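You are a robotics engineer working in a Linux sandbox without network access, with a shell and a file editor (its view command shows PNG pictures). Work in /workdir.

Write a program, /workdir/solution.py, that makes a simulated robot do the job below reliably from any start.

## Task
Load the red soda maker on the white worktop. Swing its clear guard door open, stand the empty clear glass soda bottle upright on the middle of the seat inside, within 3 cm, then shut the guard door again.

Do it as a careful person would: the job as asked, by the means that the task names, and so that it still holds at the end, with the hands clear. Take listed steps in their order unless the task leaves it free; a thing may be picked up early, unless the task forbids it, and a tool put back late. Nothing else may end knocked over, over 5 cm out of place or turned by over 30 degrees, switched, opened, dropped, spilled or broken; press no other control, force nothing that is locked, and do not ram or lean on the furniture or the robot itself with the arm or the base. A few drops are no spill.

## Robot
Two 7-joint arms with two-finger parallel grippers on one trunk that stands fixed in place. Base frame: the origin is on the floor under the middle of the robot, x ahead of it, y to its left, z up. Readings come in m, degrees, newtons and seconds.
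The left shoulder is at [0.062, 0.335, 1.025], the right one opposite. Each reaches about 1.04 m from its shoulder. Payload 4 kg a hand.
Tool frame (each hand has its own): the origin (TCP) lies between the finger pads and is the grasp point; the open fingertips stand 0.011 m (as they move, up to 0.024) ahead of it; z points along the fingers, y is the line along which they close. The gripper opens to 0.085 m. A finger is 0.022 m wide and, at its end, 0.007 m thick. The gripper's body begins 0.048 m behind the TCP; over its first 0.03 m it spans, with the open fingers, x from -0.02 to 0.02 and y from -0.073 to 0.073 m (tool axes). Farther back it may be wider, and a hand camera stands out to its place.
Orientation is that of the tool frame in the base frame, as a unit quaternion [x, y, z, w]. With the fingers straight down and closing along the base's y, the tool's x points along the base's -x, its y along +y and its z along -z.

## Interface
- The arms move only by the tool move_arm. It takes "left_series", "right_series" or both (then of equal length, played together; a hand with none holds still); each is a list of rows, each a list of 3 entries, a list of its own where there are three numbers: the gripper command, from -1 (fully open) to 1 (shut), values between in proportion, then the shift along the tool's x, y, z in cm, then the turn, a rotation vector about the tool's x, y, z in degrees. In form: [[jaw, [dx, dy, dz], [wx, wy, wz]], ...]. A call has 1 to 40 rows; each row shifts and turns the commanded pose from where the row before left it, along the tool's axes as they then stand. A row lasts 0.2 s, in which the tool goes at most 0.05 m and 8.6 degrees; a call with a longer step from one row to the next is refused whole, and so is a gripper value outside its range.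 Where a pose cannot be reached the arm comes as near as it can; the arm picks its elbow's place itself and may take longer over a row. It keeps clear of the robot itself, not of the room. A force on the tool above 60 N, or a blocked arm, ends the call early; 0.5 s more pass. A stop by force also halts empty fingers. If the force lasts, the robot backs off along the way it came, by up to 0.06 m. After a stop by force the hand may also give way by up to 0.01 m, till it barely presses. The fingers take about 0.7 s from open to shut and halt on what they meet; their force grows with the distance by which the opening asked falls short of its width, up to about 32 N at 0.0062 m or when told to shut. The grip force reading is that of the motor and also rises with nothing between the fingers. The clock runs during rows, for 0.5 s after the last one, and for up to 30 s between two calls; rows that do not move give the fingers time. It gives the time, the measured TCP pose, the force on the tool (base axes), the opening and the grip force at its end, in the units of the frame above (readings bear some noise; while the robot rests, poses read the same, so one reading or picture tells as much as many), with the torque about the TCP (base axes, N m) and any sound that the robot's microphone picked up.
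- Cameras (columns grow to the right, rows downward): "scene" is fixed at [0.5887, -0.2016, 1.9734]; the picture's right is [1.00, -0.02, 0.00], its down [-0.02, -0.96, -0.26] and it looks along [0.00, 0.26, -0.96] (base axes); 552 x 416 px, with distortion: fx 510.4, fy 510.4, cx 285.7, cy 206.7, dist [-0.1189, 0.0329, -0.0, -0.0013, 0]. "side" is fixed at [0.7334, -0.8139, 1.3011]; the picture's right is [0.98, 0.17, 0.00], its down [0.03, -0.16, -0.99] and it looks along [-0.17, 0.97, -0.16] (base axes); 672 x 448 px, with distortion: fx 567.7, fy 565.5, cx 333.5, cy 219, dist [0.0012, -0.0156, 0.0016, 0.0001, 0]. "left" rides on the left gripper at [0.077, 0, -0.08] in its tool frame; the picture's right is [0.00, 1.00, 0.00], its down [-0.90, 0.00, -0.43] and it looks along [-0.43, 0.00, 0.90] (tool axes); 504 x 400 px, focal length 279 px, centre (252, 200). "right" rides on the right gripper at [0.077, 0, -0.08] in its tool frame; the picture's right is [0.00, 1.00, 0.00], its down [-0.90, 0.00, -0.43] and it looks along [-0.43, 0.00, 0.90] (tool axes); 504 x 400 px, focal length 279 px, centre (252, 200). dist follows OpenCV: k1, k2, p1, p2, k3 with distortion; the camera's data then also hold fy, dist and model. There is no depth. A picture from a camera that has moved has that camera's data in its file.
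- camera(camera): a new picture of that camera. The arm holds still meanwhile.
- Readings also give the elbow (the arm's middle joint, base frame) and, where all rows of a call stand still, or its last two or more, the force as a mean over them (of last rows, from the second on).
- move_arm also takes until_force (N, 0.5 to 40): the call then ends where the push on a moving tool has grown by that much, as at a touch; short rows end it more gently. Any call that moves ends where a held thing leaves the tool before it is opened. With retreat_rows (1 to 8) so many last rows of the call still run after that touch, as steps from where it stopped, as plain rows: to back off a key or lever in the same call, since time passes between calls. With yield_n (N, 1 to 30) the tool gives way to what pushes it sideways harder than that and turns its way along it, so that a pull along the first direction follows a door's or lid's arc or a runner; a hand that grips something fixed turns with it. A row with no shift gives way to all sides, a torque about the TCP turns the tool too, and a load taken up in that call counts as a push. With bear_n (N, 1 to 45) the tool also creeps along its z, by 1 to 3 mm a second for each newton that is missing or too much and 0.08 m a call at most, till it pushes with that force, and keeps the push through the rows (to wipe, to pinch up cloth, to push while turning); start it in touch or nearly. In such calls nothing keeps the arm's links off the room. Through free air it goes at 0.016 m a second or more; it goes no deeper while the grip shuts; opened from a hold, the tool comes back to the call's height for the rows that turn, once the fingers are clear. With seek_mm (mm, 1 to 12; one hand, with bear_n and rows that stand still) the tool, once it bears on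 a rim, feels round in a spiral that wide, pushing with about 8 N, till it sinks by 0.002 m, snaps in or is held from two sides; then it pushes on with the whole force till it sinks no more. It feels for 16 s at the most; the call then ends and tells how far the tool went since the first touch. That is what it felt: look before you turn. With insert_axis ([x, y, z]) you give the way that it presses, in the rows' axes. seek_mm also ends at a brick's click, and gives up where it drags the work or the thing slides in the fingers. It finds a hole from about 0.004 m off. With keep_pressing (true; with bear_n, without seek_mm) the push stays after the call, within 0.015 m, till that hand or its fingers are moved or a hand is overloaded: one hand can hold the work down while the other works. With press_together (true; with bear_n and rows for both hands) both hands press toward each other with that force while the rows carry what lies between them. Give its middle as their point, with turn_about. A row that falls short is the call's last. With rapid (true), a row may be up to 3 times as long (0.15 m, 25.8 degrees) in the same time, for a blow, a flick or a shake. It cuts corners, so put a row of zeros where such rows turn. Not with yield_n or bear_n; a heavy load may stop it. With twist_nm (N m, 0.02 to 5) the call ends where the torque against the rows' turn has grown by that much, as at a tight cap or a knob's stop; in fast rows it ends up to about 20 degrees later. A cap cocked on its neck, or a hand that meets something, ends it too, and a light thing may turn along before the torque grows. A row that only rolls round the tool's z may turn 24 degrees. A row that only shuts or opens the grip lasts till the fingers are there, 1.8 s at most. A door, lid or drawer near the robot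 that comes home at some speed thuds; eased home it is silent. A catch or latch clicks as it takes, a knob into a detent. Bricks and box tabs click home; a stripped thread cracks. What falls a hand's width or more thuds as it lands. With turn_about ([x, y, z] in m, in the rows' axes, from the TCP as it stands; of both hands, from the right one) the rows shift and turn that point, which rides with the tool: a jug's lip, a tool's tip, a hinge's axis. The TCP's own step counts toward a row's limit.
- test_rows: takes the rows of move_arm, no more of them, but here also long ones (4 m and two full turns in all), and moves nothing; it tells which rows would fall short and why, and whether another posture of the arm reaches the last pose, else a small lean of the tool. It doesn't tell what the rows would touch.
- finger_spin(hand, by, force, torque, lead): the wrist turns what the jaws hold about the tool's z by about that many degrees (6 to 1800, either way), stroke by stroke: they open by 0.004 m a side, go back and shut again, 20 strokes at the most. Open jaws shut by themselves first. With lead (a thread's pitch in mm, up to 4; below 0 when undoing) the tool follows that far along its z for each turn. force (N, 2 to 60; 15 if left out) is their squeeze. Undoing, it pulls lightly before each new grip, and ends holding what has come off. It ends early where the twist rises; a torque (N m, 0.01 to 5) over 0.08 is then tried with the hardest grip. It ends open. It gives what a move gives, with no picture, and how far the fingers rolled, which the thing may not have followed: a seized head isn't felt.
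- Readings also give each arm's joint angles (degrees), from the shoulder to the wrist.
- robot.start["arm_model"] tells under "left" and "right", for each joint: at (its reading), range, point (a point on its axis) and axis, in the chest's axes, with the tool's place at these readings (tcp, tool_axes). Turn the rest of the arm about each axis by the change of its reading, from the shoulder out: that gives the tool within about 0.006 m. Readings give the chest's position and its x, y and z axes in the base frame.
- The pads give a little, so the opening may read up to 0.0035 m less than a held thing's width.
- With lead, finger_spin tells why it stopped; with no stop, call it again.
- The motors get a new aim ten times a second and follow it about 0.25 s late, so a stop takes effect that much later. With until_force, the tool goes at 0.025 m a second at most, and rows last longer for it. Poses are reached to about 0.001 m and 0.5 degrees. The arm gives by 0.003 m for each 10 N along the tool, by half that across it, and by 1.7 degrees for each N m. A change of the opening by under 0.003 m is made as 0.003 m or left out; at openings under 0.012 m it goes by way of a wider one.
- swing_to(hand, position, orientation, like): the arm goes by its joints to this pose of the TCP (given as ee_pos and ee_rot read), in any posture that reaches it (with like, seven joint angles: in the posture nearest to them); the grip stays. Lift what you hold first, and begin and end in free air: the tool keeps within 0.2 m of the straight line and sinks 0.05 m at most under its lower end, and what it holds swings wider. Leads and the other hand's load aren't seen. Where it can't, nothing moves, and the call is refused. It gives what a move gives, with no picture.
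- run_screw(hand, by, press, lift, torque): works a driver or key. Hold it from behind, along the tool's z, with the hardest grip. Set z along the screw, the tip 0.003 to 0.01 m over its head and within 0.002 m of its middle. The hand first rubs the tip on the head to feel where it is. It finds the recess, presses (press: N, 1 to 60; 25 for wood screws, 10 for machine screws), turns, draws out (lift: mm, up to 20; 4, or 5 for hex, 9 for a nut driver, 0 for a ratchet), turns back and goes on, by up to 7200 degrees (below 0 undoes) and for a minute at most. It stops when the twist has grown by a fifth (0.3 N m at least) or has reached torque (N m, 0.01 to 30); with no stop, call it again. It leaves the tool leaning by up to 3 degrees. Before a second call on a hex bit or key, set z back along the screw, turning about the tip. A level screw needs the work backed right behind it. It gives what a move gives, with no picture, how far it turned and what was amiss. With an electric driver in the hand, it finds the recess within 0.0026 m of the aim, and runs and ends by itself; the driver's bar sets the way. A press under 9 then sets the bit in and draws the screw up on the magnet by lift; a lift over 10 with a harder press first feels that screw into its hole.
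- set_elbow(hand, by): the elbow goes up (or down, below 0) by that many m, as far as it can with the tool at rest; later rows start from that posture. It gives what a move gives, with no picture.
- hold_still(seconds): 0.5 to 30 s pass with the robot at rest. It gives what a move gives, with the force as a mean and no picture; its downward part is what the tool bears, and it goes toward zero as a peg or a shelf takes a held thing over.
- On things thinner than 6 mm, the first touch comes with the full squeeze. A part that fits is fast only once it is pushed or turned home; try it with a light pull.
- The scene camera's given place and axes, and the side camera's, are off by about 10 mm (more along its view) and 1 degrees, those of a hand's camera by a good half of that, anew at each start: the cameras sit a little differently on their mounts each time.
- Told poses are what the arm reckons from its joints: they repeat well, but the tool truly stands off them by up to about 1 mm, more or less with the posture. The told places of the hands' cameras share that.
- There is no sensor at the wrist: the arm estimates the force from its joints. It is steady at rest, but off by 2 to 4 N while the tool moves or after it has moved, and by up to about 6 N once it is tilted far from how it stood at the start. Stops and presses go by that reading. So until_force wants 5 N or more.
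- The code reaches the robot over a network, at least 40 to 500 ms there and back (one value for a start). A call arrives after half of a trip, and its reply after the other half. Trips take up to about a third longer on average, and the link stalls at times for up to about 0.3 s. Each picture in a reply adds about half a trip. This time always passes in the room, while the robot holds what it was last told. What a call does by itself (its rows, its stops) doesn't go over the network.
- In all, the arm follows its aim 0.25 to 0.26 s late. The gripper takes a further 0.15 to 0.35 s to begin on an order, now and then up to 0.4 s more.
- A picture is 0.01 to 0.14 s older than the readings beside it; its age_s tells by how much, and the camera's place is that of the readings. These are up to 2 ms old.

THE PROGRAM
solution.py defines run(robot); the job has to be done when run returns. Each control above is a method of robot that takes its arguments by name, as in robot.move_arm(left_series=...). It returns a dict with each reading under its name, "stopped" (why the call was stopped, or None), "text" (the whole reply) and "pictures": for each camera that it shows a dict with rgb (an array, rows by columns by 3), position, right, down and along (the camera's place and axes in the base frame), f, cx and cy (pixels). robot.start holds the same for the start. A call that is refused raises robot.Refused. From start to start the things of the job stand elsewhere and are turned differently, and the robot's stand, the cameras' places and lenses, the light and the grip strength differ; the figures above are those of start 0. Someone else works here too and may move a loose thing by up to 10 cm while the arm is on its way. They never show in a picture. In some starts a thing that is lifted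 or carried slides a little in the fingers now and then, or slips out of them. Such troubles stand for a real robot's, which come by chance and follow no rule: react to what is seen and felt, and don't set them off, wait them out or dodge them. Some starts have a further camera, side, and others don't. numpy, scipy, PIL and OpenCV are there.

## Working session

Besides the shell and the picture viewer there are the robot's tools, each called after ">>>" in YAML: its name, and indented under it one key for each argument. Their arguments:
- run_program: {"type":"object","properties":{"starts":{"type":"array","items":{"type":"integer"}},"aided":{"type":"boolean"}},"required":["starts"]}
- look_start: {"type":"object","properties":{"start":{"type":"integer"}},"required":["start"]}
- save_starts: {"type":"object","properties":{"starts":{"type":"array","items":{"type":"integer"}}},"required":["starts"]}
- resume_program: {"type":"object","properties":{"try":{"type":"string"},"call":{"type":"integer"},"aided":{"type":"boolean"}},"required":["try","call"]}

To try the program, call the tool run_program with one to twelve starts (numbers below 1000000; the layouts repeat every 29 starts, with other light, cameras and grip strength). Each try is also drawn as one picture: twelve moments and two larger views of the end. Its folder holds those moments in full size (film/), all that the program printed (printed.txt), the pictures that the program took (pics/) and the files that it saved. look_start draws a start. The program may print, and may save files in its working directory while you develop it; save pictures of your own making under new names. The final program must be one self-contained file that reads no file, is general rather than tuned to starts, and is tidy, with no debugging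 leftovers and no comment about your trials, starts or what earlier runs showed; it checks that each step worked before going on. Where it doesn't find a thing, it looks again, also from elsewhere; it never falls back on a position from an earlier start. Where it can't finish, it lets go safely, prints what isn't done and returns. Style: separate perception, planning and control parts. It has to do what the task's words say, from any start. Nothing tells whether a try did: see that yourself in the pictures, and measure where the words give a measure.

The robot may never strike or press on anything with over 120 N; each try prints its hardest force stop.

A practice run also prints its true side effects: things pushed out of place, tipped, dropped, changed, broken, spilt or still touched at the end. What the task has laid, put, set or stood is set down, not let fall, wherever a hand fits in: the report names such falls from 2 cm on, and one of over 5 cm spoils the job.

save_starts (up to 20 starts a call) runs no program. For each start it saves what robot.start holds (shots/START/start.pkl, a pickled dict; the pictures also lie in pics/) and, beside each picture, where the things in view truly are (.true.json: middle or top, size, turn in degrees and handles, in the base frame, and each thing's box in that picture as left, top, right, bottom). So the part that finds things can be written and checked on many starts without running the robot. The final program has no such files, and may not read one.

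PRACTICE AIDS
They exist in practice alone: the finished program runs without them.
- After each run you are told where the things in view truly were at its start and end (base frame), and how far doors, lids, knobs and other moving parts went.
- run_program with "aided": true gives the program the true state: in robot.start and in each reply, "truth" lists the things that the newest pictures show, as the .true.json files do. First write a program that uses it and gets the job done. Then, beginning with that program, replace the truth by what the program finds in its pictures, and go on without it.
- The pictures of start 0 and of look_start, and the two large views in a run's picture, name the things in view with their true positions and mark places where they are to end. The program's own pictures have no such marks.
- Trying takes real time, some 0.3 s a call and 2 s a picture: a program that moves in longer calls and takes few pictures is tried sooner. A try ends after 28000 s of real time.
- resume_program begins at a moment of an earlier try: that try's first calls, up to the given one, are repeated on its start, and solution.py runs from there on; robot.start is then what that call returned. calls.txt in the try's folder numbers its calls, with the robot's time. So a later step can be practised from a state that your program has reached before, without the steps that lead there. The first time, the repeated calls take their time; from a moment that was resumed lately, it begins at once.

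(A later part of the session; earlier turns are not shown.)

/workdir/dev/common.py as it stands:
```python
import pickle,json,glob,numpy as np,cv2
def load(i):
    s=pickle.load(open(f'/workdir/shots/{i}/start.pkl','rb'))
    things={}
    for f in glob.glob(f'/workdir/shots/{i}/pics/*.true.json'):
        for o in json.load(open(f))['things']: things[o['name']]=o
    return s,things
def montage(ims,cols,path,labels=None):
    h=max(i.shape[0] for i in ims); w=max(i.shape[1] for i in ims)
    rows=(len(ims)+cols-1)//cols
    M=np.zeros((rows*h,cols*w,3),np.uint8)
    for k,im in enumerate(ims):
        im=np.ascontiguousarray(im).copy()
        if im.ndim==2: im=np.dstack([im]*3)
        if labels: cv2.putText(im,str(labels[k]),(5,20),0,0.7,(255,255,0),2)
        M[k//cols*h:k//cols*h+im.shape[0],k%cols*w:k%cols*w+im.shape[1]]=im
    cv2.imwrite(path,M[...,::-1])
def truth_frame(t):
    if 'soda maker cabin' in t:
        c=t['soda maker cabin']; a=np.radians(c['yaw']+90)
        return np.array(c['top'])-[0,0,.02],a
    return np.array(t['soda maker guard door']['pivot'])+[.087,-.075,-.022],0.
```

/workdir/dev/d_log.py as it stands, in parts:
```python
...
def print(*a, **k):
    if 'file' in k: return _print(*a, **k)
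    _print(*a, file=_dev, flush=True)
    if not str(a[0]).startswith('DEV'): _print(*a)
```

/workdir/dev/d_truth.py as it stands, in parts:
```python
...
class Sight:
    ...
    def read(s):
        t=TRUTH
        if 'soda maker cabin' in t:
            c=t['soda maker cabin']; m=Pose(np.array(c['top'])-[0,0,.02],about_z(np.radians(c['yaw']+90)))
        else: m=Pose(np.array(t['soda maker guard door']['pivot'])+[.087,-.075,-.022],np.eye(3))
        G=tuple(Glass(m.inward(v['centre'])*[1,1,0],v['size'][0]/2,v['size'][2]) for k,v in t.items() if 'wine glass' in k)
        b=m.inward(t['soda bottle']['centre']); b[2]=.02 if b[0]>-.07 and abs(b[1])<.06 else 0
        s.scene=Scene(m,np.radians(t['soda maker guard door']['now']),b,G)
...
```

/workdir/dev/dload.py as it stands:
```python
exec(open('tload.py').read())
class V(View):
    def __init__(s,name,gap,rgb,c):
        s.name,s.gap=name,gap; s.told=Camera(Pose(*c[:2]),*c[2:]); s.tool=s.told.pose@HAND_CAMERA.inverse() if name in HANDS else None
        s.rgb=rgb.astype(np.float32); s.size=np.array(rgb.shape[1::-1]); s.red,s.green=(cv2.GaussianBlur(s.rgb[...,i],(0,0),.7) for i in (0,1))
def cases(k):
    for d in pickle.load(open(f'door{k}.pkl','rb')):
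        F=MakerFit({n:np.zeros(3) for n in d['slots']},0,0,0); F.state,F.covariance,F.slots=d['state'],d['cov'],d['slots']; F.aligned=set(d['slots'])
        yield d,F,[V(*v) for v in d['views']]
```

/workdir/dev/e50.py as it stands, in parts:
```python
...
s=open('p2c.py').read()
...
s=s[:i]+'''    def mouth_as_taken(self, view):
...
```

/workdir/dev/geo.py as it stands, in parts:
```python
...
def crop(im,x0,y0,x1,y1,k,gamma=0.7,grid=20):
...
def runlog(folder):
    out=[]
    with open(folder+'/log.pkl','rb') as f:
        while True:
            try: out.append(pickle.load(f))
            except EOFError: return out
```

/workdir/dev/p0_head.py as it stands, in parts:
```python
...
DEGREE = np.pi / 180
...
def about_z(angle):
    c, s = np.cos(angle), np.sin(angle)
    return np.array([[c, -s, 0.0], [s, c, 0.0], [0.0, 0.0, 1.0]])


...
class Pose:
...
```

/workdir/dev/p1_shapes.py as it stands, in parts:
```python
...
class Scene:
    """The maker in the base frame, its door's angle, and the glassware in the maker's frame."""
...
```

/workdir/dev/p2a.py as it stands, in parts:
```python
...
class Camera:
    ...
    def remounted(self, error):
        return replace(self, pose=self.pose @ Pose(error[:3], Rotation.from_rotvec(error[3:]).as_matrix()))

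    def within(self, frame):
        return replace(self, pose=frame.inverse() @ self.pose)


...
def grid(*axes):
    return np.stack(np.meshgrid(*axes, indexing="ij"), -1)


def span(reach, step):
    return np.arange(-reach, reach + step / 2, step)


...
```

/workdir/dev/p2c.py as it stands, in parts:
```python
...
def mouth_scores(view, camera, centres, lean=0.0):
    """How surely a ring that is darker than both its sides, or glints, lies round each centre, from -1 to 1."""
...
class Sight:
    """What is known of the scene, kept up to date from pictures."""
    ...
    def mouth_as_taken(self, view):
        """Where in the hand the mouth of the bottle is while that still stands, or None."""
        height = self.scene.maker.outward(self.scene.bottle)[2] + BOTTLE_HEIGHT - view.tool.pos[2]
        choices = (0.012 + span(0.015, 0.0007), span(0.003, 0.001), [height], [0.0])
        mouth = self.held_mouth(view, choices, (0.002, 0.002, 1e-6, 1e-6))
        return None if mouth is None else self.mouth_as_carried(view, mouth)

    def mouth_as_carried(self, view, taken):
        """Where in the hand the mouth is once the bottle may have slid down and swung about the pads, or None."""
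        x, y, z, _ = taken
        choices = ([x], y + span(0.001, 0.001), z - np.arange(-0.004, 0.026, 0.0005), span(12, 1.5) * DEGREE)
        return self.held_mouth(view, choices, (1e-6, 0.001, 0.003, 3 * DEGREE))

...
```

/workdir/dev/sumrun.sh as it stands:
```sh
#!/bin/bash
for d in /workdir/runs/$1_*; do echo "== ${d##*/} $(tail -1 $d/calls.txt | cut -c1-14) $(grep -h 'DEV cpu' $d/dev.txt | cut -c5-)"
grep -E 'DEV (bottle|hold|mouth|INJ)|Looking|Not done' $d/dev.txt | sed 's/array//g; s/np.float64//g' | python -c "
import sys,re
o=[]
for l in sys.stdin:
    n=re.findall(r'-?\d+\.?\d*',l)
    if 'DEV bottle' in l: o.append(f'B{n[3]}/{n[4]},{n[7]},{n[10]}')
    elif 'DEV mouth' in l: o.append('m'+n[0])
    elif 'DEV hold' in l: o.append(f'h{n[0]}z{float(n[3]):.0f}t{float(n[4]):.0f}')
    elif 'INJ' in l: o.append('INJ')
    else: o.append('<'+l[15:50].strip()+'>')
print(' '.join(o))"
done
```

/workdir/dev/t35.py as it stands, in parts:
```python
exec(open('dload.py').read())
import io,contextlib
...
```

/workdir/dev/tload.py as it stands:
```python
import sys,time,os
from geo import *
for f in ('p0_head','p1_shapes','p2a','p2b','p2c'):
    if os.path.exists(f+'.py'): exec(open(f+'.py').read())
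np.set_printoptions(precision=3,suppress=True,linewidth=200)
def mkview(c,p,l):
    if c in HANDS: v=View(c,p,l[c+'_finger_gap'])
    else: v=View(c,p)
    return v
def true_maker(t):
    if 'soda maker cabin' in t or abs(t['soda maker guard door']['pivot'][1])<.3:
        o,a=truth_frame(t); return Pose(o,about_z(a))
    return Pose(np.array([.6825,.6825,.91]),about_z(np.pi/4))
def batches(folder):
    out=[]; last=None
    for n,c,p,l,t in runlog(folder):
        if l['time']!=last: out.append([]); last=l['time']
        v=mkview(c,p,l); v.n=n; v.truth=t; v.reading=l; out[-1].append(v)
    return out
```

>>> run_program:
  starts: [200,201,202,203,204,205,206,207,208,209,210,211]

```text
start 200: the program ran to its end; ended at 240 s after 133 calls; force stops 0; side effects: none; picture: runs/021_start200/film.png
truly, at the start (base frame, m): soda maker guard door middle [0.833, -0.007, 1.16], turned to 0.0 degrees (shut 0.0, open 110.0); soda bottle middle [0.621, -0.049, 1.035], turned 172.0 degrees; soda maker cabin top [0.915, 0.0, 0.93], turned -90.0 degrees; spotted white wine glass middle [0.625, 0.276, 1.007], turned 143.0 degrees; spotted red wine glass middle [0.625, 0.406, 1.017], turned 15.0 degrees
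truly, at the end (base frame, m): soda maker guard door middle [0.833, -0.007, 1.16], turned to 0.0 degrees (shut 0.0, open 110.0); soda bottle middle [0.903, -0.001, 1.055], turned 157.0 degrees
truly, parts that move: soda maker guard door turns from 0 (shut) to 110 (open) degrees: 0 at the start, 0 to 104.9 on the way, 0 at the end; soda maker gas key slides from 0 (shut) to 3 (open) mm: -0 at the start, -0 to -0 on the way, -0 at the end; soda maker clamp lever turns from 0 (shut) to 85 (open) degrees: 0 at the start, 0 to 0 on the way, 0 at the end; soda maker head slides from 0 (shut) to 179 (open) mm: 0 at the start, 0 to 0 on the way, 0 at the end; polishing mop turns from 0 (shut) to 360 (open) degrees: 0 at the start, 0 to 0 on the way, 0 at the end; gas cylinder valve turns from 0 (shut) to 90 (open) degrees: 0 at the start, 0 to 0 on the way, 0 at the end; glass polisher power switch turns from 0 (shut) to 70 (open) degrees: 0 at the start, 0 to 0 on the way, 0 at the end

start 201: the program ran to its end; ended at 251 s after 130 calls; force stops 0; side effects: none; picture: runs/021_start201/film.png
truly, at the start (base frame, m): soda maker guard door middle [0.883, 0.043, 1.16], turned to 0.0 degrees (shut 0.0, open 110.0); soda bottle middle [0.648, -0.18, 1.035], turned -163.0 degrees; soda maker cabin top [0.965, 0.05, 0.93], turned -90.0 degrees; spotted white wine glass middle [0.675, 0.191, 1.007], turned 143.0 degrees; spotted red wine glass middle [0.675, 0.321, 1.017], turned 15.0 degrees
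truly, at the end (base frame, m): soda maker guard door middle [0.883, 0.043, 1.16], turned to 0.0 degrees (shut 0.0, open 110.0); soda bottle middle [0.953, 0.048, 1.055], turned -133.0 degrees
truly, parts that move: soda maker guard door turns from 0 (shut) to 110 (open) degrees: 0 at the start, 0 to 106.4 on the way, 0 at the end; soda maker gas key slides from 0 (shut) to 3 (open) mm: -0 at the start, -0 to -0 on the way, -0 at the end; soda maker clamp lever turns from 0 (shut) to 85 (open) degrees: 0 at the start, 0 to 0 on the way, 0 at the end; polishing mop turns from 0 (shut) to 360 (open) degrees: 0 at the start, 0 to 0 on the way, 0 at the end; soda maker head slides from 0 (shut) to 179 (open) mm: 0 at the start, 0 to 0 on the way, 0 at the end; gas cylinder valve turns from 0 (shut) to 90 (open) degrees: 0 at the start, 0 to 0 on the way, 0 at the end; glass polisher power switch turns from 0 (shut) to 70 (open) degrees: 0 at the start, 0 to 0 on the way, 0 at the end

start 202: the program ran to its end; ended at 241 s after 128 calls; force stops 0; side effects: none; picture: runs/021_start202/film.png
truly, at the start (base frame, m): soda maker guard door middle [0.883, -0.007, 1.16], turned to 0.0 degrees (shut 0.0, open 110.0); soda bottle middle [0.732, -0.142, 1.035], turned -10.0 degrees; soda maker cabin top [0.965, 0.0, 0.93], turned -90.0 degrees
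truly, at the end (base frame, m): soda maker guard door middle [0.883, -0.007, 1.16], turned to 0.0 degrees (shut 0.0, open 110.0); soda bottle middle [0.951, -0.003, 1.055], turned -10.0 degrees
truly, parts that move: soda maker guard door turns from 0 (shut) to 110 (open) degrees: 0 at the start, 0 to 107.4 on the way, 0 at the end; soda maker gas key slides from 0 (shut) to 3 (open) mm: -0 at the start, -0 to -0 on the way, -0 at the end; soda maker clamp lever turns from 0 (shut) to 85 (open) degrees: 0 at the start, 0 to 0 on the way, 0 at the end; polishing mop turns from 0 (shut) to 360 (open) degrees: 0 at the start, 0 to 0 on the way, 0 at the end; soda maker head slides from 0 (shut) to 179 (open) mm: 0 at the start, 0 to 0 on the way, 0 at the end; glass polisher power switch turns from 0 (shut) to 70 (open) degrees: 0 at the start, 0 to 0 on the way, 0 at the end; gas cylinder valve turns from 0 (shut) to 90 (open) degrees: 0 at the start, 0 to 0 on the way, 0 at the end

start 203: the program ran to its end; ended at 232 s after 134 calls; force stops 0; side effects: none; picture: runs/021_start203/film.png
truly, at the start (base frame, m): soda maker guard door middle [0.833, -0.007, 1.16], turned to 0.0 degrees (shut 0.0, open 110.0); soda bottle middle [0.63, -0.111, 1.035], turned 89.0 degrees; soda maker cabin top [0.915, 0.0, 0.93], turned -90.0 degrees; spotted white wine glass middle [0.549, 0.22, 1.007], turned 143.0 degrees; spotted red wine glass middle [0.549, 0.35, 1.017], turned 15.0 degrees
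truly, at the end (base frame, m): soda maker guard door middle [0.833, -0.007, 1.16], turned to 0.0 degrees (shut 0.0, open 110.0); soda bottle middle [0.904, -0.004, 1.055], turned 89.0 degrees; spotted red wine glass middle [0.549, 0.35, 1.017], turned 15.0 degrees
truly, parts that move: soda maker guard door turns from 0 (shut) to 110 (open) degrees: 0 at the start, 0 to 105.6 on the way, 0 at the end; soda maker gas key slides from 0 (shut) to 3 (open) mm: -0 at the start, -0 to -0 on the way, -0 at the end; soda maker clamp lever turns from 0 (shut) to 85 (open) degrees: 0 at the start, 0 to 0 on the way, 0 at the end; soda maker head slides from 0 (shut) to 179 (open) mm: 0 at the start, 0 to 0 on the way, 0 at the end; gas cylinder valve turns from 0 (shut) to 90 (open) degrees: 0 at the start, 0 to 0 on the way, 0 at the end; polishing mop turns from 0 (shut) to 360 (open) degrees: 0 at the start, 0 to 0 on the way, 0 at the end; glass polisher power switch turns from 0 (shut) to 70 (open) degrees: 0 at the start, 0 to 0 on the way, 0 at the end

start 204: the program ran to its end; ended at 239 s after 132 calls; force stops 0; side effects: none; picture: runs/021_start204/film.png
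truly, at the start (base frame, m): soda maker guard door middle [0.883, -0.057, 1.16], turned to 0.0 degrees (shut 0.0, open 110.0); soda bottle middle [0.714, -0.122, 1.035], turned -80.0 degrees; spotted red wine glass middle [0.675, 0.165, 1.017], turned 15.0 degrees; spotted white wine glass middle [0.675, 0.035, 1.007], turned 143.0 degrees
truly, at the end (base frame, m): soda maker guard door middle [0.883, -0.057, 1.16], turned to 0.0 degrees (shut 0.0, open 110.0); soda bottle middle [0.954, -0.052, 1.055], turned -80.0 degrees
truly, parts that move: soda maker guard door turns from 0 (shut) to 110 (open) degrees: 0 at the start, 0 to 105.9 on the way, 0 at the end; soda maker gas key slides from 0 (shut) to 3 (open) mm: -0 at the start, -0 to -0 on the way, -0 at the end; soda maker clamp lever turns from 0 (shut) to 85 (open) degrees: 0 at the start, 0 to 0 on the way, 0 at the end; soda maker head slides from 0 (shut) to 179 (open) mm: 0 at the start, 0 to 0 on the way, 0 at the end; polishing mop turns from 0 (shut) to 360 (open) degrees: 0 at the start, 0 to 0 on the way, 0 at the end; glass polisher power switch turns from 0 (shut) to 70 (open) degrees: 0 at the start, 0 to 0 on the way, 0 at the end; gas cylinder valve turns from 0 (shut) to 90 (open) degrees: 0 at the start, 0 to 0 on the way, 0 at the end

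start 205: the program ran to its end; ended at 268 s after 133 calls; force stops 0; side effects: none; picture: runs/021_start205/film.png
truly, at the start (base frame, m): soda maker guard door middle [0.833, -0.007, 1.16], turned to 0.0 degrees (shut 0.0, open 110.0); soda bottle middle [0.649, -0.082, 1.035], turned -97.0 degrees; soda maker cabin top [0.915, 0.0, 0.93], turned -90.0 degrees; spotted white wine glass middle [0.684, 0.22, 1.007], turned 143.0 degrees
truly, at the end (base frame, m): soda maker guard door middle [0.833, -0.007, 1.16], turned to 0.0 degrees (shut 0.0, open 110.0); soda bottle middle [0.902, -0.001, 1.055], turned -98.0 degrees
truly, parts that move: soda maker guard door turns from 0 (shut) to 110 (open) degrees: 0 at the start, 0 to 105.2 on the way, 0 at the end; soda maker gas key slides from 0 (shut) to 3 (open) mm: -0 at the start, -0 to -0 on the way, -0 at the end; soda maker clamp lever turns from 0 (shut) to 85 (open) degrees: 0 at the start, 0 to 0 on the way, 0 at the end; polishing mop turns from 0 (shut) to 360 (open) degrees: 0 at the start, 0 to 0 on the way, 0 at the end; glass polisher power switch turns from 0 (shut) to 70 (open) degrees: 0 at the start, 0 to 0 on the way, 0 at the end; soda maker head slides from 0 (shut) to 179 (open) mm: 0 at the start, 0 to 0 on the way, 0 at the end; gas cylinder valve turns from 0 (shut) to 90 (open) degrees: 0 at the start, 0 to 0 on the way, 0 at the end

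start 206: the program ran to its end; ended at 317 s after 173 calls; force stops 0; side effects: none; picture: runs/021_start206/film.png
truly, at the start (base frame, m): soda maker guard door middle [0.833, -0.007, 1.16], turned to 0.0 degrees (shut 0.0, open 110.0); soda bottle middle [0.773, 0.117, 1.035], turned 168.0 degrees; soda maker cabin top [0.915, 0.0, 0.93], turned -90.0 degrees; spotted white wine glass middle [0.625, 0.271, 1.007], turned 143.0 degrees; spotted red wine glass middle [0.625, 0.401, 1.017], turned 15.0 degrees
truly, at the end (base frame, m): soda maker guard door middle [0.833, -0.007, 1.16], turned to 0.0 degrees (shut 0.0, open 110.0); soda bottle middle [0.903, -0.003, 1.055], turned 168.0 degrees
truly, parts that move: soda maker guard door turns from 0 (shut) to 110 (open) degrees: 0 at the start, 0 to 105.4 on the way, 0 at the end; soda maker gas key slides from 0 (shut) to 3 (open) mm: -0 at the start, -0 to -0 on the way, -0 at the end; soda maker clamp lever turns from 0 (shut) to 85 (open) degrees: 0 at the start, 0 to 0 on the way, 0 at the end; soda maker head slides from 0 (shut) to 179 (open) mm: 0 at the start, 0 to 0 on the way, 0 at the end; polishing mop turns from 0 (shut) to 360 (open) degrees: 0 at the start, 0 to 0 on the way, 0 at the end; glass polisher power switch turns from 0 (shut) to 70 (open) degrees: 0 at the start, 0 to 0 on the way, 0 at the end; gas cylinder valve turns from 0 (shut) to 90 (open) degrees: 0 at the start, 0 to 0 on the way, 0 at the end
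Looking again: the soda maker is not in sight.

start 207: the program ran to its end; ended at 275 s after 137 calls; force stops 0; side effects: none; picture: runs/021_start207/film.png
truly, at the start (base frame, m): soda maker guard door middle [0.833, -0.007, 1.16], turned to 0.0 degrees (shut 0.0, open 110.0); soda bottle middle [0.552, -0.098, 1.035], turned -18.0 degrees; soda maker cabin top [0.915, 0.0, 0.93], turned -90.0 degrees; spotted white wine glass middle [0.625, 0.267, 1.007], turned 143.0 degrees; spotted red wine glass middle [0.625, 0.397, 1.017], turned 15.0 degrees
truly, at the end (base frame, m): soda maker guard door middle [0.833, -0.007, 1.16], turned to 0.0 degrees (shut 0.0, open 110.0); soda bottle middle [0.903, -0.002, 1.055], turned 9.0 degrees
truly, parts that move: soda maker guard door turns from 0 (shut) to 110 (open) degrees: 0 at the start, 0 to 105.7 on the way, 0 at the end; soda maker gas key slides from 0 (shut) to 3 (open) mm: -0 at the start, -0 to -0 on the way, -0 at the end; soda maker clamp lever turns from 0 (shut) to 85 (open) degrees: 0 at the start, 0 to 0 on the way, 0 at the end; polishing mop turns from 0 (shut) to 360 (open) degrees: 0 at the start, 0 to 0 on the way, 0 at the end; glass polisher power switch turns from 0 (shut) to 70 (open) degrees: 0 at the start, 0 to 0 on the way, 0 at the end; soda maker head slides from 0 (shut) to 179 (open) mm: 0 at the start, 0 to 0 on the way, 0 at the end; gas cylinder valve turns from 0 (shut) to 90 (open) degrees: 0 at the start, 0 to 0 on the way, 0 at the end

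start 208: the program ran to its end; ended at 237 s after 133 calls; force stops 0; side effects: none; picture: runs/021_start208/film.png
truly, at the start (base frame, m): soda maker guard door middle [0.833, -0.007, 1.16], turned to 0.0 degrees (shut 0.0, open 110.0); soda bottle middle [0.729, -0.221, 1.035], turned 95.0 degrees; soda maker cabin top [0.915, 0.0, 0.93], turned -90.0 degrees; spotted red wine glass middle [0.625, 0.179, 1.017], turned 15.0 degrees; spotted white wine glass middle [0.625, 0.049, 1.007], turned 143.0 degrees
truly, at the end (base frame, m): soda maker guard door middle [0.833, -0.007, 1.16], turned to 0.0 degrees (shut 0.0, open 110.0); soda bottle middle [0.904, -0.002, 1.055], turned 101.0 degrees
truly, parts that move: soda maker guard door turns from 0 (shut) to 110 (open) degrees: 0 at the start, 0 to 104.9 on the way, 0 at the end; soda maker gas key slides from 0 (shut) to 3 (open) mm: -0 at the start, -0 to -0 on the way, -0 at the end; soda maker clamp lever turns from 0 (shut) to 85 (open) degrees: 0 at the start, 0 to 0 on the way, 0 at the end; polishing mop turns from 0 (shut) to 360 (open) degrees: 0 at the start, 0 to 0 on the way, 0 at the end; glass polisher power switch turns from 0 (shut) to 70 (open) degrees: 0 at the start, 0 to 0 on the way, 0 at the end; soda maker head slides from 0 (shut) to 179 (open) mm: 0 at the start, 0 to 0 on the way, 0 at the end; gas cylinder valve turns from 0 (shut) to 90 (open) degrees: 0 at the start, 0 to 0 on the way, 0 at the end; tap spout turns from 0 (shut) to 60 (open) degrees: 0 at the start, 0 to 0 on the way, 0 at the end

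start 209: the program ran to its end; ended at 217 s after 120 calls; force stops 0; side effects: none; picture: runs/021_start209/film.png
truly, at the start (base frame, m): soda maker guard door middle [0.629, 0.619, 1.16], turned to 0.0 degrees (shut 0.0, open 110.0); soda bottle middle [0.353, 0.474, 1.035], turned -30.0 degrees; spotted white wine glass middle [0.281, 0.674, 1.007], turned -172.0 degrees
truly, at the end (base frame, m): soda maker guard door middle [0.629, 0.619, 1.16], turned to 0.0 degrees (shut 0.0, open 110.0); soda bottle middle [0.676, 0.671, 1.055], turned -44.0 degrees; soda maker gas key middle [0.613, 0.641, 1.416], slid to -0.0 (shut 0.0, open 0.003); soda maker clamp lever middle [0.565, 0.71, 1.529], turned to 0.0 degrees (shut 0.0, open 85.0); soda maker head middle [0.682, 0.682, 1.404], slid to 0.0 (shut 0.0, open 0.179)
truly, parts that move: soda maker guard door turns from 0 (shut) to 110 (open) degrees: 0 at the start, 0 to 106 on the way, 0 at the end; soda maker gas key slides from 0 (shut) to 3 (open) mm: -0 at the start, -0 to -0 on the way, -0 at the end; soda maker clamp lever turns from 0 (shut) to 85 (open) degrees: 0 at the start, 0 to 0 on the way, 0 at the end; soda maker head slides from 0 (shut) to 179 (open) mm: 0 at the start, 0 to 0 on the way, 0 at the end; gas cylinder valve turns from 0 (shut) to 90 (open) degrees: 0 at the start, 0 to 0 on the way, 0 at the end; polishing mop turns from 0 (shut) to 360 (open) degrees: 0 at the start, 0 to 0 on the way, 0 at the end; glass polisher power switch turns from 0 (shut) to 70 (open) degrees: 0 at the start, 0 to 0 on the way, 0 at the end

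start 210: the program ran to its end; ended at 263 s after 131 calls; force stops 0; side effects: none; picture: runs/021_start210/film.png
truly, at the start (base frame, m): soda maker guard door middle [0.883, -0.057, 1.16], turned to 0.0 degrees (shut 0.0, open 110.0); soda bottle middle [0.649, -0.184, 1.035], turned 164.0 degrees; soda maker cabin top [0.965, -0.05, 0.93], turned -90.0 degrees; spotted white wine glass middle [0.675, 0.065, 1.007], turned 143.0 degrees; spotted red wine glass middle [0.675, 0.195, 1.017], turned 15.0 degrees
truly, at the end (base frame, m): soda maker guard door middle [0.883, -0.057, 1.16], turned to 0.0 degrees (shut 0.0, open 110.0); soda bottle middle [0.952, -0.051, 1.055], turned 165.0 degrees
truly, parts that move: soda maker guard door turns from 0 (shut) to 110 (open) degrees: 0 at the start, 0 to 105.5 on the way, 0 at the end; soda maker gas key slides from 0 (shut) to 3 (open) mm: -0 at the start, -0 to -0 on the way, -0 at the end; soda maker clamp lever turns from 0 (shut) to 85 (open) degrees: 0 at the start, 0 to 0 on the way, 0 at the end; soda maker head slides from 0 (shut) to 179 (open) mm: 0 at the start, 0 to 0 on the way, 0 at the end; polishing mop turns from 0 (shut) to 360 (open) degrees: 0 at the start, 0 to 0 on the way, 0 at the end; gas cylinder valve turns from 0 (shut) to 90 (open) degrees: 0 at the start, 0 to 0 on the way, 0 at the end; glass polisher power switch turns from 0 (shut) to 70 (open) degrees: 0 at the start, 0 to 0 on the way, 0 at the end

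start 211: the program ran to its end; ended at 612 s after 295 calls; force stops 0; side effects: none; picture: runs/021_start211/film.png
truly, at the start (base frame, m): soda maker guard door middle [0.833, -0.007, 1.16], turned to 0.0 degrees (shut 0.0, open 110.0); soda bottle middle [0.685, -0.067, 1.035], turned -165.0 degrees; soda maker cabin top [0.915, 0.0, 0.93], turned -90.0 degrees; spotted white wine glass middle [0.69, 0.22, 1.007], turned 143.0 degrees
truly, at the end (base frame, m): soda maker guard door middle [0.833, -0.007, 1.16], turned to 0.0 degrees (shut 0.0, open 110.0); soda bottle middle [0.904, -0.003, 1.055], turned 179.0 degrees
truly, parts that move: soda maker guard door turns from 0 (shut) to 110 (open) degrees: 0 at the start, 0 to 106.7 on the way, 0 at the end; soda maker gas key slides from 0 (shut) to 3 (open) mm: -0 at the start, -0 to -0 on the way, -0 at the end; soda maker clamp lever turns from 0 (shut) to 85 (open) degrees: 0 at the start, 0 to 0 on the way, 0 at the end; soda maker head slides from 0 (shut) to 179 (open) mm: 0 at the start, 0 to 0 on the way, 0 at the end; gas cylinder valve turns from 0 (shut) to 90 (open) degrees: 0 at the start, 0 to 0 on the way, 0 at the end; polishing mop turns from 0 (shut) to 360 (open) degrees: 0 at the start, 0 to 0 on the way, 0 at the end; glass polisher power switch turns from 0 (shut) to 70 (open) degrees: 0 at the start, 0 to 0 on the way, 0 at the end
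Looking again: the right arm was stopped (stopped in row 5 (right hand): the held thing left the tool; the commanded pose is now the measured one).
Looking again: the bottle has slid in the fingers.
Looking again: the right arm was stopped (stopped in row 5 (right hand): the held thing left the tool; the commanded pose is now the measured one).
```

```bash
cd /workdir/dev; ./sumrun.sh 021; grep "DEV maker" ../runs/021_*/dev.txt | sed 's/array//g; s/..\/runs\/021_//' | cut -c1-170
```

```text
== 021_start200 133 240.1 s ca cpu 33
B7.6/1.8,5.8,3.6 m0.24 m0.25 m0.25 B6.6/1.9,6.9,4.3 m0.77 m0.86 m0.93 h0.71z8t0 h0.78z9t3 h0.79z8t3 h0.69z9t2 h0.67z9t2 h0.66z9t2 h0.67z9t2 h0.67z9t2 h0.68z9t2 h0.67z9t2 h0.68z9t2 m0.73
== 021_start201 130 250.5 s ca cpu 36
B4.2/1.9,7.6,5.3 m0.25 m0.25 m0.25 B4.4/1.9,6.3,5.7 m1.17 m1.25 m1.25 h1.0z11t0 h1.0z11t3 h1.0z10t-0 h0.99z11t2 h0.77z11t1 h0.72z11t1 h0.71z11t2 h0.79z11t1 h0.81z10t2 h0.78z10t2 h0.78z11t1 m1.08
== 021_start202 128 241.1 s ca cpu 36
B5.1/2.0,5.4,4.2 m1.2 m0.73 m0.31 B4.7/2.0,4.4,4.1 m1.24 m1.25 m0.97 h0.74z9t0 h0.84z8t-0 h0.77z9t1 h0.76z9t1 h0.74z9t3 h0.66z9t-0 h0.65z9t-0 h0.65z9t0 h0.64z9t0 h0.64z9t-0 h0.63z9t-0 m1.0
== 021_start203 134 231.6 s ca cpu 33
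B5.3/1.8,8.4,4.5 m0.76 m0.25 m0.25 B6.2/1.9,5.8,4.6 m1.06 m0.94 m1.13 h0.71z8t0 h0.8z8t2 h0.83z7t0 h0.75z7t0 h0.67z7t0 h0.64z8t2 h0.61z7t2 h0.59z8t2 h0.63z7t2 h0.61z8t2 h0.6z7t2 m0.96
== 021_start204 132 239.3 s ca cpu 35
B6.0/1.7,8.0,5.3 m1.16 m0.28 m0.25 B5.6/1.9,7.5,5.0 m0.86 m1.15 m1.11 h0.75z9t0 h0.74z9t2 h0.72z9t2 h0.76z9t2 h0.62z9t2 h0.61z9t1 h0.61z9t2 h0.67z10t1 h0.68z9t2 h0.67z9t2 h0.69z9t3 m0.99
== 021_start205 133 267.2 s ca cpu 34
B6.8/1.8,4.1,3.5 m0.46 m0.25 m0.25 B5.8/1.8,3.8,3.9 m1.04 m1.14 m1.15 h0.87z9t0 h0.88z9t2 h0.77z9t2 h0.73z9t1 h0.7z9t1 h0.62z9t1 h0.64z9t2 h0.62z9t1 h0.62z9t1 h0.62z9t1 h0.61z9t1 m0.98
== 021_start206 173 316.8 s ca cpu 44
<the soda maker is not in sight.> B3.5/2.1,6.1,3.6 m0.92 m1.06 m1.08 h0.83z10t0 h0.91z10t2 h0.92z10t2 h0.91z10t1 h0.77z10t2 m0.67 B5.2/2.3,6.7,3.4 m1.2 m1.17 m0.53 B4.7/2.2,6.6,4.8 m1.16 m1.25 m0.91 h0.73z9t0 h0.81z8t1 h0.79z8t2 h0.85z8t2 h0.68z8t2 h0.64z8t1 h0.66z8t1 h0.61z8t2 h0.61z8t2 h0.62z8t2 h0.61z8t2 m1.01
== 021_start207 137 275.1 s ca cpu 36
B4.7/1.9,7.6,5.7 m0.25 m0.25 m0.25 B5.3/1.8,5.7,4.9 m1.25 m1.25 m1.25 h0.98z9t0 h0.98z10t3 h0.95z9t2 h0.78z5t-0 h0.64z6t2 h0.55z6t2 h0.55z6t2 h0.5z5t-0 h0.51z5t0 h0.5z5t0 h0.5z5t0 m1.13
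== 021_start208 133 236.8 s ca cpu 34
B5.3/1.9,8.4,7.1 m0.68 m0.65 m0.25 B4.6/2.1,7.6,6.1 m1.18 m1.25 m1.25 h0.92z9t0 h0.93z9t2 h0.94z9t2 h0.91z9t2 h0.63z10t3 h0.71z10t3 h0.75z10t3 h0.78z10t3 h0.77z10t2 h0.77z10t3 h0.74z10t3 m0.96
== 021_start209 120 217.1 s ca cpu 44
B3.3/1.8,5.3,3.5 m0.25 m0.25 m0.25 B3.0/2.5,4.3,3.9 B3.4/2.1,6.6,4.1 m1.21 m1.24 m1.16 h0.85z8t0 h0.94z8t2 h0.87z8t3 h0.91z8t3 h0.61z8t3 h0.63z8t2 h0.54z8t2 h0.56z8t2 h0.57z8t2 h0.56z8t2 h0.56z8t2 m0.97
== 021_start210 131 262.7 s ca cpu 36
B5.4/1.8,7.2,5.0 m0.49 m0.25 m0.25 B6.7/2.1,7.1,5.2 m1.23 m1.23 m1.01 h0.74z9t0 h0.76z9t2 h0.85z9t2 h0.85z8t1 h0.68z8t1 h0.63z9t3 h0.62z9t2 h0.66z9t3 h0.67z9t3 h0.67z9t3 h0.69z9t3 m1.12
== 021_start211 295 611.7 s ca cpu 78
B5.2/1.7,4.5,5.3 m1.08 m1.25 m1.1 h0.74z9t0 h0.76z9t2 m0.93 <the right arm was stopped (stopped> B4.7/2.0,5.2,5.1 m1.04 m1.24 m1.04 h0.75z8t0 h0.79z9t3 h0.56z10t-4 m0.9 <the bottle has slid in the fingers.> B4.7/2.0,5.6,4.9 m1.05 m1.24 m1.08 h0.78z9t-0 h0.79z10t4 h0.68z10t3 h0.71z10t4 h0.68z10t4 m0.83 B5.0/2.2,5.0,5.3 m1.23 m0.91 m0.26 B5.6/2.0,5.1,5.2 m1.2 m1.05 m0.88 h0.72z9t0 h0.73z9t2 m0.96 <the right arm was stopped (stopped> B4.9/2.0,5.2,5.5 m1.18 m1.06 m0.93 h0.74z9t0 h0.76z10t3 h0.76z9t2 h0.84z10t3 h0.62z6t2 h0.63z7t2 h0.62z7t2 h0.61z7t2 h0.62z7t2 h0.6z7t3 h0.57z6t1 m0.92
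start200/dev.txt:DEV maker 89 [108. 229. 201. 161.  83.] [0.9112 0.002  0.9106 0.0026 0.007 ] [([ 0.,  9., -7.]), ([  0.,   1., -12.])]
start200/dev.txt:DEV maker 138 [184. 398. 564. 492. 192.] [ 0.915  -0.0007  0.9102  0.0018  0.0126] [([ 0.,  8., -9.]), ([  0.,   0., -13.])]
start201/dev.txt:DEV maker 97 [226. 261. 264. 133. 112.] [0.9706 0.0554 0.9105 0.0041 0.0159] [([ 0., -5., 18.]), ([ 1.,  8., 14.])]
start201/dev.txt:DEV maker 121 [328. 469. 547. 329. 144.] [0.9608 0.0521 0.9094 0.0055 0.0065] [([ 0., -5., 18.]), ([ 1.,  8., 14.])]
start202/dev.txt:DEV maker 97 [133. 329. 304. 201.  70.] [ 0.9668 -0.0007  0.9096 -0.0024  0.0048] [([0., 7., 6.]), ([-6.,  0.,  8.])]
start202/dev.txt:DEV maker 137 [215. 524. 530. 402. 173.] [0.9658 0.0007 0.9106 0.0018 0.0105] [([0., 7., 5.]), ([-6.,  0.,  8.])]
start203/dev.txt:DEV maker 115 [214. 276. 402. 396. 187.] [ 0.9185 -0.0015  0.9108  0.002   0.0031] [([ 0.,  2., -4.]), ([-1., -2.,  2.])]
start203/dev.txt:DEV maker 135 [222. 579. 661. 531. 233.] [ 0.913  -0.0033  0.9098 -0.0011 -0.001 ] [([ 0.,  2., -4.]), ([-1., -2.,  2.])]
start204/dev.txt:DEV maker 88 [180. 251. 335. 295. 315.] [ 0.9606 -0.0427  0.9109  0.006   0.007 ] [([-5.,  1., -3.]), ([-4.,  3., -1.])]
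start204/dev.txt:DEV maker 113 [258. 416. 620. 567. 409.] [ 0.9647 -0.0472  0.9104  0.0036  0.0072] [([-5.,  1., -3.]), ([-4.,  3., -1.])]
start205/dev.txt:DEV maker 93 [376. 320. 349. 382. 121.] [ 0.9364  0.0013  0.9112  0.0226 -0.0078] [([ 3.,  4., -4.]), ([2., 2., 5.])]
start205/dev.txt:DEV maker 131 [299. 361. 579. 495. 375.] [ 0.9137 -0.0009  0.9101  0.0012  0.0056] [([ 3.,  4., -4.]), ([2., 2., 5.])]
start206/dev.txt:DEV maker 41 [48. 69. 91. 83. 76.] [ 0.8197 -0.0513  0.9112  0.078  -0.0259] [([ 3.,  4., -3.]), ([ 0.,  0., -9.])]
start206/dev.txt:DEV maker 50 [ 86. 160. 170. 118. 120.] [ 0.9212 -0.0394  0.91    0.0756  0.0176] [([ 3.,  4., -3.]), ([ 0.,  0., -7.])]
start206/dev.txt:DEV maker 63 [274. 248. 368. 366. 328.] [0.9167 0.0021 0.9116 0.0056 0.015 ] [([ 3.,  4., -3.]), ([ 0.,  0., -7.])]
start207/dev.txt:DEV maker 101 [179. 227. 273. 139. 138.] [ 0.9132 -0.0022  0.9111  0.0056 -0.0246] [([-2., -1.,  5.]), ([-4., -4.,  2.])]
start207/dev.txt:DEV maker 123 [245. 506. 575. 445. 263.] [ 0.9137 -0.0007  0.9104 -0.0006 -0.0056] [([-2., -1.,  5.]), ([-4., -5.,  0.])]
start208/dev.txt:DEV maker 107 [175. 259. 345. 334. 151.] [ 0.9137 -0.0021  0.9106 -0.0046 -0.008 ] [([-2., -2., -1.]), ([ 1.,  4., -6.])]
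start208/dev.txt:DEV maker 135 [385. 512. 546. 461. 222.] [ 0.9104 -0.0033  0.9098  0.0012 -0.0055] [([-2., -2., -1.]), ([ 1.,  4., -6.])]
start209/dev.txt:DEV maker 82 [329. 373. 389. 380. 242.] [0.6865 0.6861 0.9106 0.7844 0.0006] [([4., 1., 2.]), ([ 3.,  4., -7.])]
start209/dev.txt:DEV maker 102 [223. 576. 568. 595. 496.] [ 0.6818  0.6819  0.9092  0.7899 -0.0194] [([5., 1., 2.]), ([ 3.,  4., -7.])]
start210/dev.txt:DEV maker 71 [103. 238. 383. 109.  71.] [ 0.9669 -0.0521  0.9102 -0.0029 -0.0003] [([-4., -3., -6.]), ([-5., -5.,  0.])]
start210/dev.txt:DEV maker 89 [262. 328. 587. 561. 210.] [ 0.9631 -0.0528  0.9107 -0.0018  0.0025] [([-4., -3., -6.]), ([-5., -5., -1.])]
start211/dev.txt:DEV maker 85 [153. 298. 398. 388. 168.] [0.914  0.0043 0.9105 0.0016 0.0027] [([-3., -7.,  9.]), ([-2.,  0.,  0.])]
start211/dev.txt:DEV maker 119 [566. 574. 621. 529. 227.] [0.9148 0.0023 0.9106 0.0049 0.0037] [([-3., -7.,  9.]), ([-2.,  0.,  0.])]
```

View /workdir/runs/021_start211/film.png

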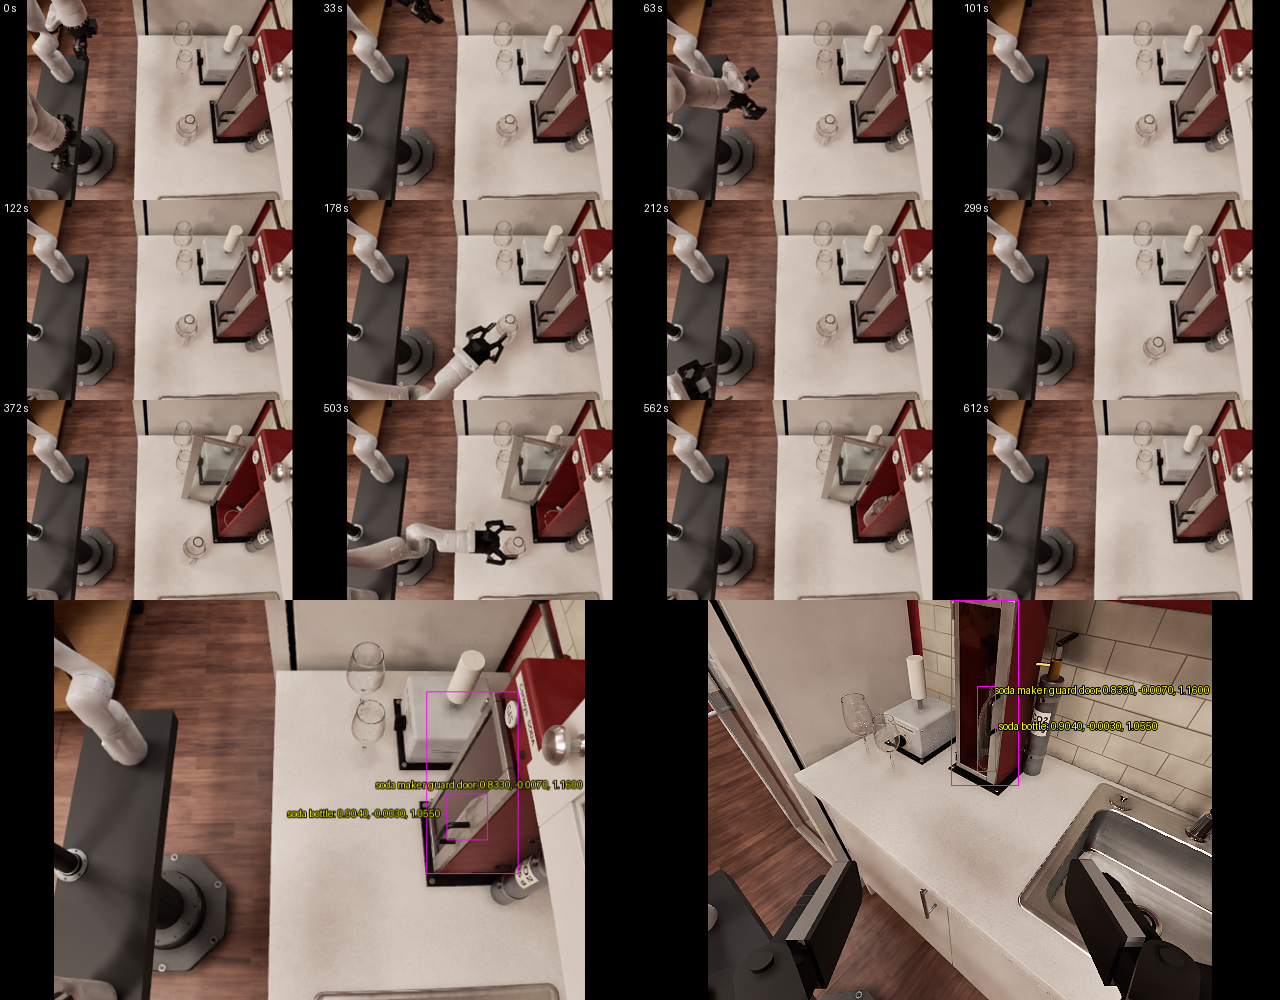

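```bash
cd /workdir/dev; grep -n "hold\|Looking" ../runs/021_start211/dev.txt | head -12; grep -n "stopped in\|gap 0.03[0-9]" ../runs/021_start211/moves.txt | cut -c1-200 | head -14; cat geo.py | head -50
```

```text
18:DEV hold 0.74 [13.   0.8  9.1] 0.0
19:DEV hold 0.76 [13.   0.1  9.3] 2.3
22:Looking again: the right arm was stopped (stopped in row 5 (right hand): the held thing left the tool; the commanded pose is now the measured one).
36:DEV hold 0.75 [13.7  0.1  8.2] 0.0
37:DEV hold 0.79 [13.7  0.2  8.8] 3.4
39:DEV hold 0.56 [13.7  1.2  9.6] -4.2
42:Looking again: the bottle has slid in the fingers.
56:DEV hold 0.78 [13.8  0.4  8.9] -0.0
57:DEV hold 0.79 [13.8  0.4  9.7] 3.5
59:DEV hold 0.68 [13.8  1.   9.8] 3.2
61:DEV hold 0.71 [13.8  0.4  9.8] 3.5
63:DEV hold 0.68 [13.8  0.4  9.8] 3.5
21:# 39 move_ r t85 [0.6737, -0.0782, 1.1526] [11, 23, 8, 109, -120, 49, 136]  F [-0.1, 0.1, 0.4] gap 0.0348  
22:# 41 move_ r t87 [0.6732, -0.0789, 1.1895] [11, 19, 8, 105, -114, 46, 129]  F [0.1, 0.7, 0.2] gap 0.0 stopped in row 5 (right hand): the held thing left the tool; the commanded pose is now the meas
46:# 78 move_ r t166 [0.6714, -0.0787, 1.1538] [14, 22, 12, 109, -121, 51, 136]  F [1.4, 2.1, -0.1] gap 0.0343  
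47:# 80 move_ r t168 [0.6722, -0.0785, 1.1887] [14, 19, 11, 106, -115, 47, 128]  F [0.6, -0.3, -5.2] gap 0.0343  
48:# 82 move_ r t173 [0.6724, -0.0786, 1.1539] [14, 22, 12, 109, -120, 51, 136]  F [-0.3, 0.0, 1.6] gap 0.0343  
72:# 119 move_ r t253 [0.674, -0.078, 1.1531] [14, 23, 11, 108, -120, 50, 135]  F [-0.4, 0.9, 0.5] gap 0.0343  
73:# 121 move_ r t255 [0.675, -0.0778, 1.1885] [14, 20, 11, 105, -115, 47, 128]  F [0.7, -0.8, -4.7] gap 0.0343  
74:# 123 move_ r t259 [0.6924, -0.1565, 1.1889] [15, 16, 15, 111, -129, 39, 138]  F [0.8, 0.2, -3.1] gap 0.0343  
75:# 125 move_ r t261 [0.6926, -0.1565, 1.1885] [15, 16, 15, 111, -129, 39, 137]  F [1.1, 0.3, -2.8] gap 0.0343  
76:# 127 move_ r t266 [0.6926, -0.1561, 1.1531] [16, 20, 16, 114, -135, 45, 144]  F [0.1, -0.4, 1.3] gap 0.0343  
97:# 158 move_ l t336 [0.6951, -0.004, 1.2633] [26, 21, -1, 65, -3, 40, 5]  F [0.2, 0.8, -0.8] gap 0.0321  
98:# 160 move_ l t339 [0.749, -0.0341, 1.2102] [26, 30, -2, 60, -4, 35, 6]  F [-0.4, 0.6, 0.1] gap 0.0321  
99:# 162 move_ l t343 [0.7862, -0.056, 1.1794] [26, 37, -1, 53, -4, 35, 5]  F [-0.6, 0.4, -0.2] gap 0.0321  
104:# 168 move_ l t361 [0.7017, 0.1495, 1.1787] [-15, 20, -29, 85, -26, 29, 45]  F [-0.2, -1.3, -0.3] gap 0.0324  
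from common import *
from scipy.spatial.transform import Rotation as Rot
def proj(p,X,m=np.zeros(6)):
    R=np.array([p['right'],p['down'],p['along']]); c=(np.asarray(X)-p['position'])@R.T
    c=Rot.from_rotvec(m[3:]).apply(c-m[:3])
    u=c[...,:2]/c[...,2:]
    if 'dist' in p:
        k1,k2,p1,p2,k3=p['dist']; x,y=u[...,0],u[...,1]; r2=x*x+y*y; f=1+k1*r2+k2*r2**2+k3*r2**3
        u=np.stack([x*f+2*p1*x*y+p2*(r2+2*x*x),y*f+p1*(r2+2*y*y)+2*p2*x*y],-1)
    return u*[p['f'],p.get('fy',p['f'])]+[p['cx'],p['cy']]
def crop(im,x0,y0,x1,y1,k,gamma=0.7,grid=20):
    c=cv2.resize(im[y0:y1,x0:x1],None,fx=k,fy=k,interpolation=cv2.INTER_CUBIC)
    c=(255*(c/255.)**gamma).astype(np.uint8)
    if grid:
        for x in range(-(-x0//grid)*grid,x1,grid):
            X=int((x-x0+.5)*k); cv2.line(c,(X,0),(X,8),(0,255,0)); cv2.putText(c,str(x),(X-10,20),0,.35,(0,255,0))
        for y in range(-(-y0//grid)*grid,y1,grid):
            Y=int((y-y0+.5)*k); cv2.line(c,(0,Y),(8,Y),(0,255,0)); cv2.putText(c,str(y),(10,Y+4),0,.35,(0,255,0))
    return c
def logs(run):
    L=[]
    for f in glob.glob(f'/workdir/runs/{run}*/log_*.pkl'): L+=pickle.load(open(f,'rb'))
    return {(n,c):(p,l) for n,c,p,l in L}
def back(p,uv,axis,val,o=(0.915,0,0)):
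    d=np.array(p['right'])*(uv[0]-p['cx'])/p['f']+np.array(p['down'])*(uv[1]-p['cy'])/p['f']+p['along']
    c=np.array(p['position'])-o
    return c+d*(val-c[axis])/d[axis]
def runlog(folder):
    out=[]
    with open(folder+'/log.pkl','rb') as f:
        while True:
            try: out.append(pickle.load(f))
            except EOFError: return out
```

```bash
cd /workdir/dev; cat > t36.py <<'EOF'
from geo import *
L=runlog('/workdir/runs/021_start211')
ims=[]
for n,c,p,l,t in L:
    if n in (79,81,120,122):
        ims.append(crop(p['rgb'],182,120,322,260,3.2,0.7,20)); print(n,c)
cv2.imwrite('/workdir/view/a.png',cv2.cvtColor(np.vstack([np.hstack(ims[:2]),np.hstack(ims[2:])]),cv2.COLOR_RGB2BGR))
EOF
python t36.py
```

```text
79 right
81 right
120 right
122 right
```

View /workdir/view/a.png

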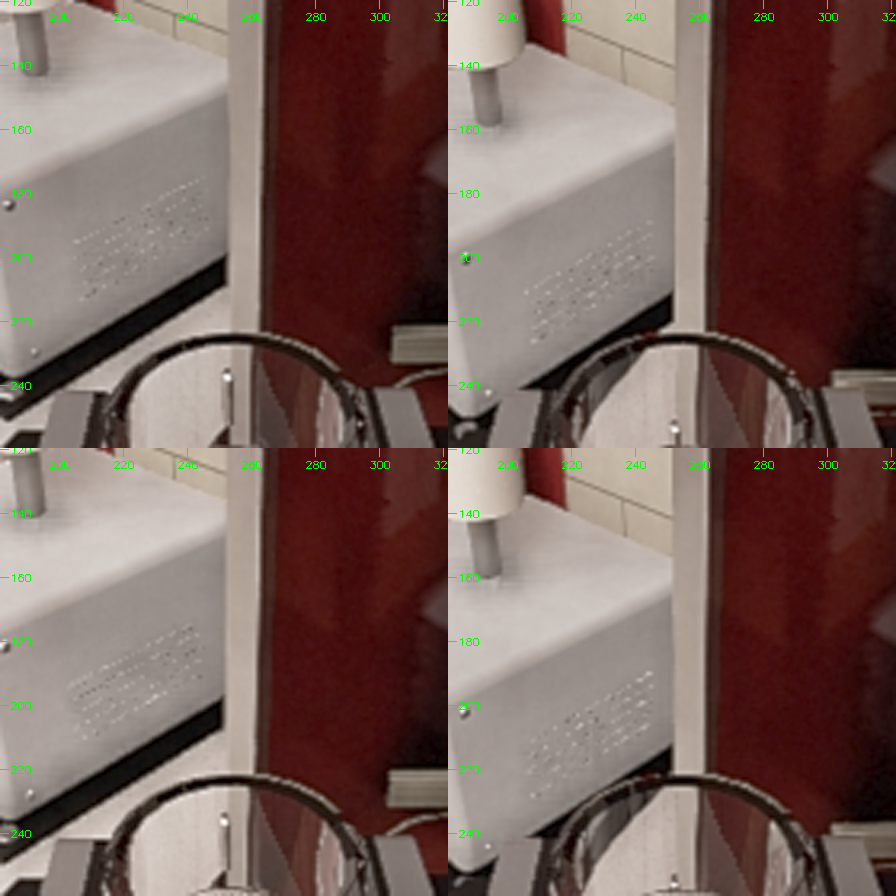

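```bash
cd /workdir/dev; ls t3*.py; grep -l "h2_" t*.py; cat $(grep -l "pickle.dump" $(grep -l "h2_" t*.py))
```

```text
t3.py
t30.py
t31.py
t32.py
t33.py
t34.py
t35.py
t36.py
t34.py
t35.py
```

```bash
cd /workdir/dev; cat > t37.py <<'EOF'
exec(open('dload.py').read())
class F:
    def camera(s,v): return v.told.remounted(s.m)
L={n:mkview(c,p,l) for n,c,p,l,t in runlog('/workdir/runs/021_start211') if n in (79,81)}
S=Sight(); S.fit=F(); S.fit.m=np.array([-.002,0,0,0,0,0]); M=Pose(np.array([.915,0,.91]),np.eye(3)); S.scene=Scene(M,0,np.array([-.23,-.07,0]))
ref=S.mouth_as_taken(L[79]); S.mouth_as_carried(L[81],ref)
v=L[81]; x,y,z,_=ref
across=-v.tool.rot[:,1]; cam=S.fit.camera(v).within(Pose(v.tool.pos,about_z(np.arctan2(-across[0],across[1]))))
for lean in span(12,1.5):
    st=grid([x],y+span(.001,.001),z-np.arange(-.004,.026,.0005)).reshape(-1,3); sc=mouth_scores(v,cam,st,lean*DEGREE); print(lean,round(sc.max(),2),round(st[np.argmax(sc),2]*1e3,1))
EOF
python t37.py
```

```text
DEV hold 0.76 [16.4  0.9  5.8] -0.0
DEV hold 0.78 [16.4  0.2  5.9] 0.7
DEV hold 0.53 [16.4  0.8  5.5] 1.0
-12.0 0.47 5.9
-10.5 0.48 6.4
-9.0 0.5 6.4
-7.5 0.44 6.9
-6.0 0.42 4.9
-4.5 0.46 4.9
-3.0 0.45 5.4
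-1.5 0.47 4.4
0.0 0.5 4.9
1.5 0.51 4.9
3.0 0.53 5.4
4.5 0.39 5.4
6.0 0.21 4.9
7.5 0.2 3.4
9.0 0.2 3.4
10.5 0.15 3.4
12.0 0.12 2.4
```

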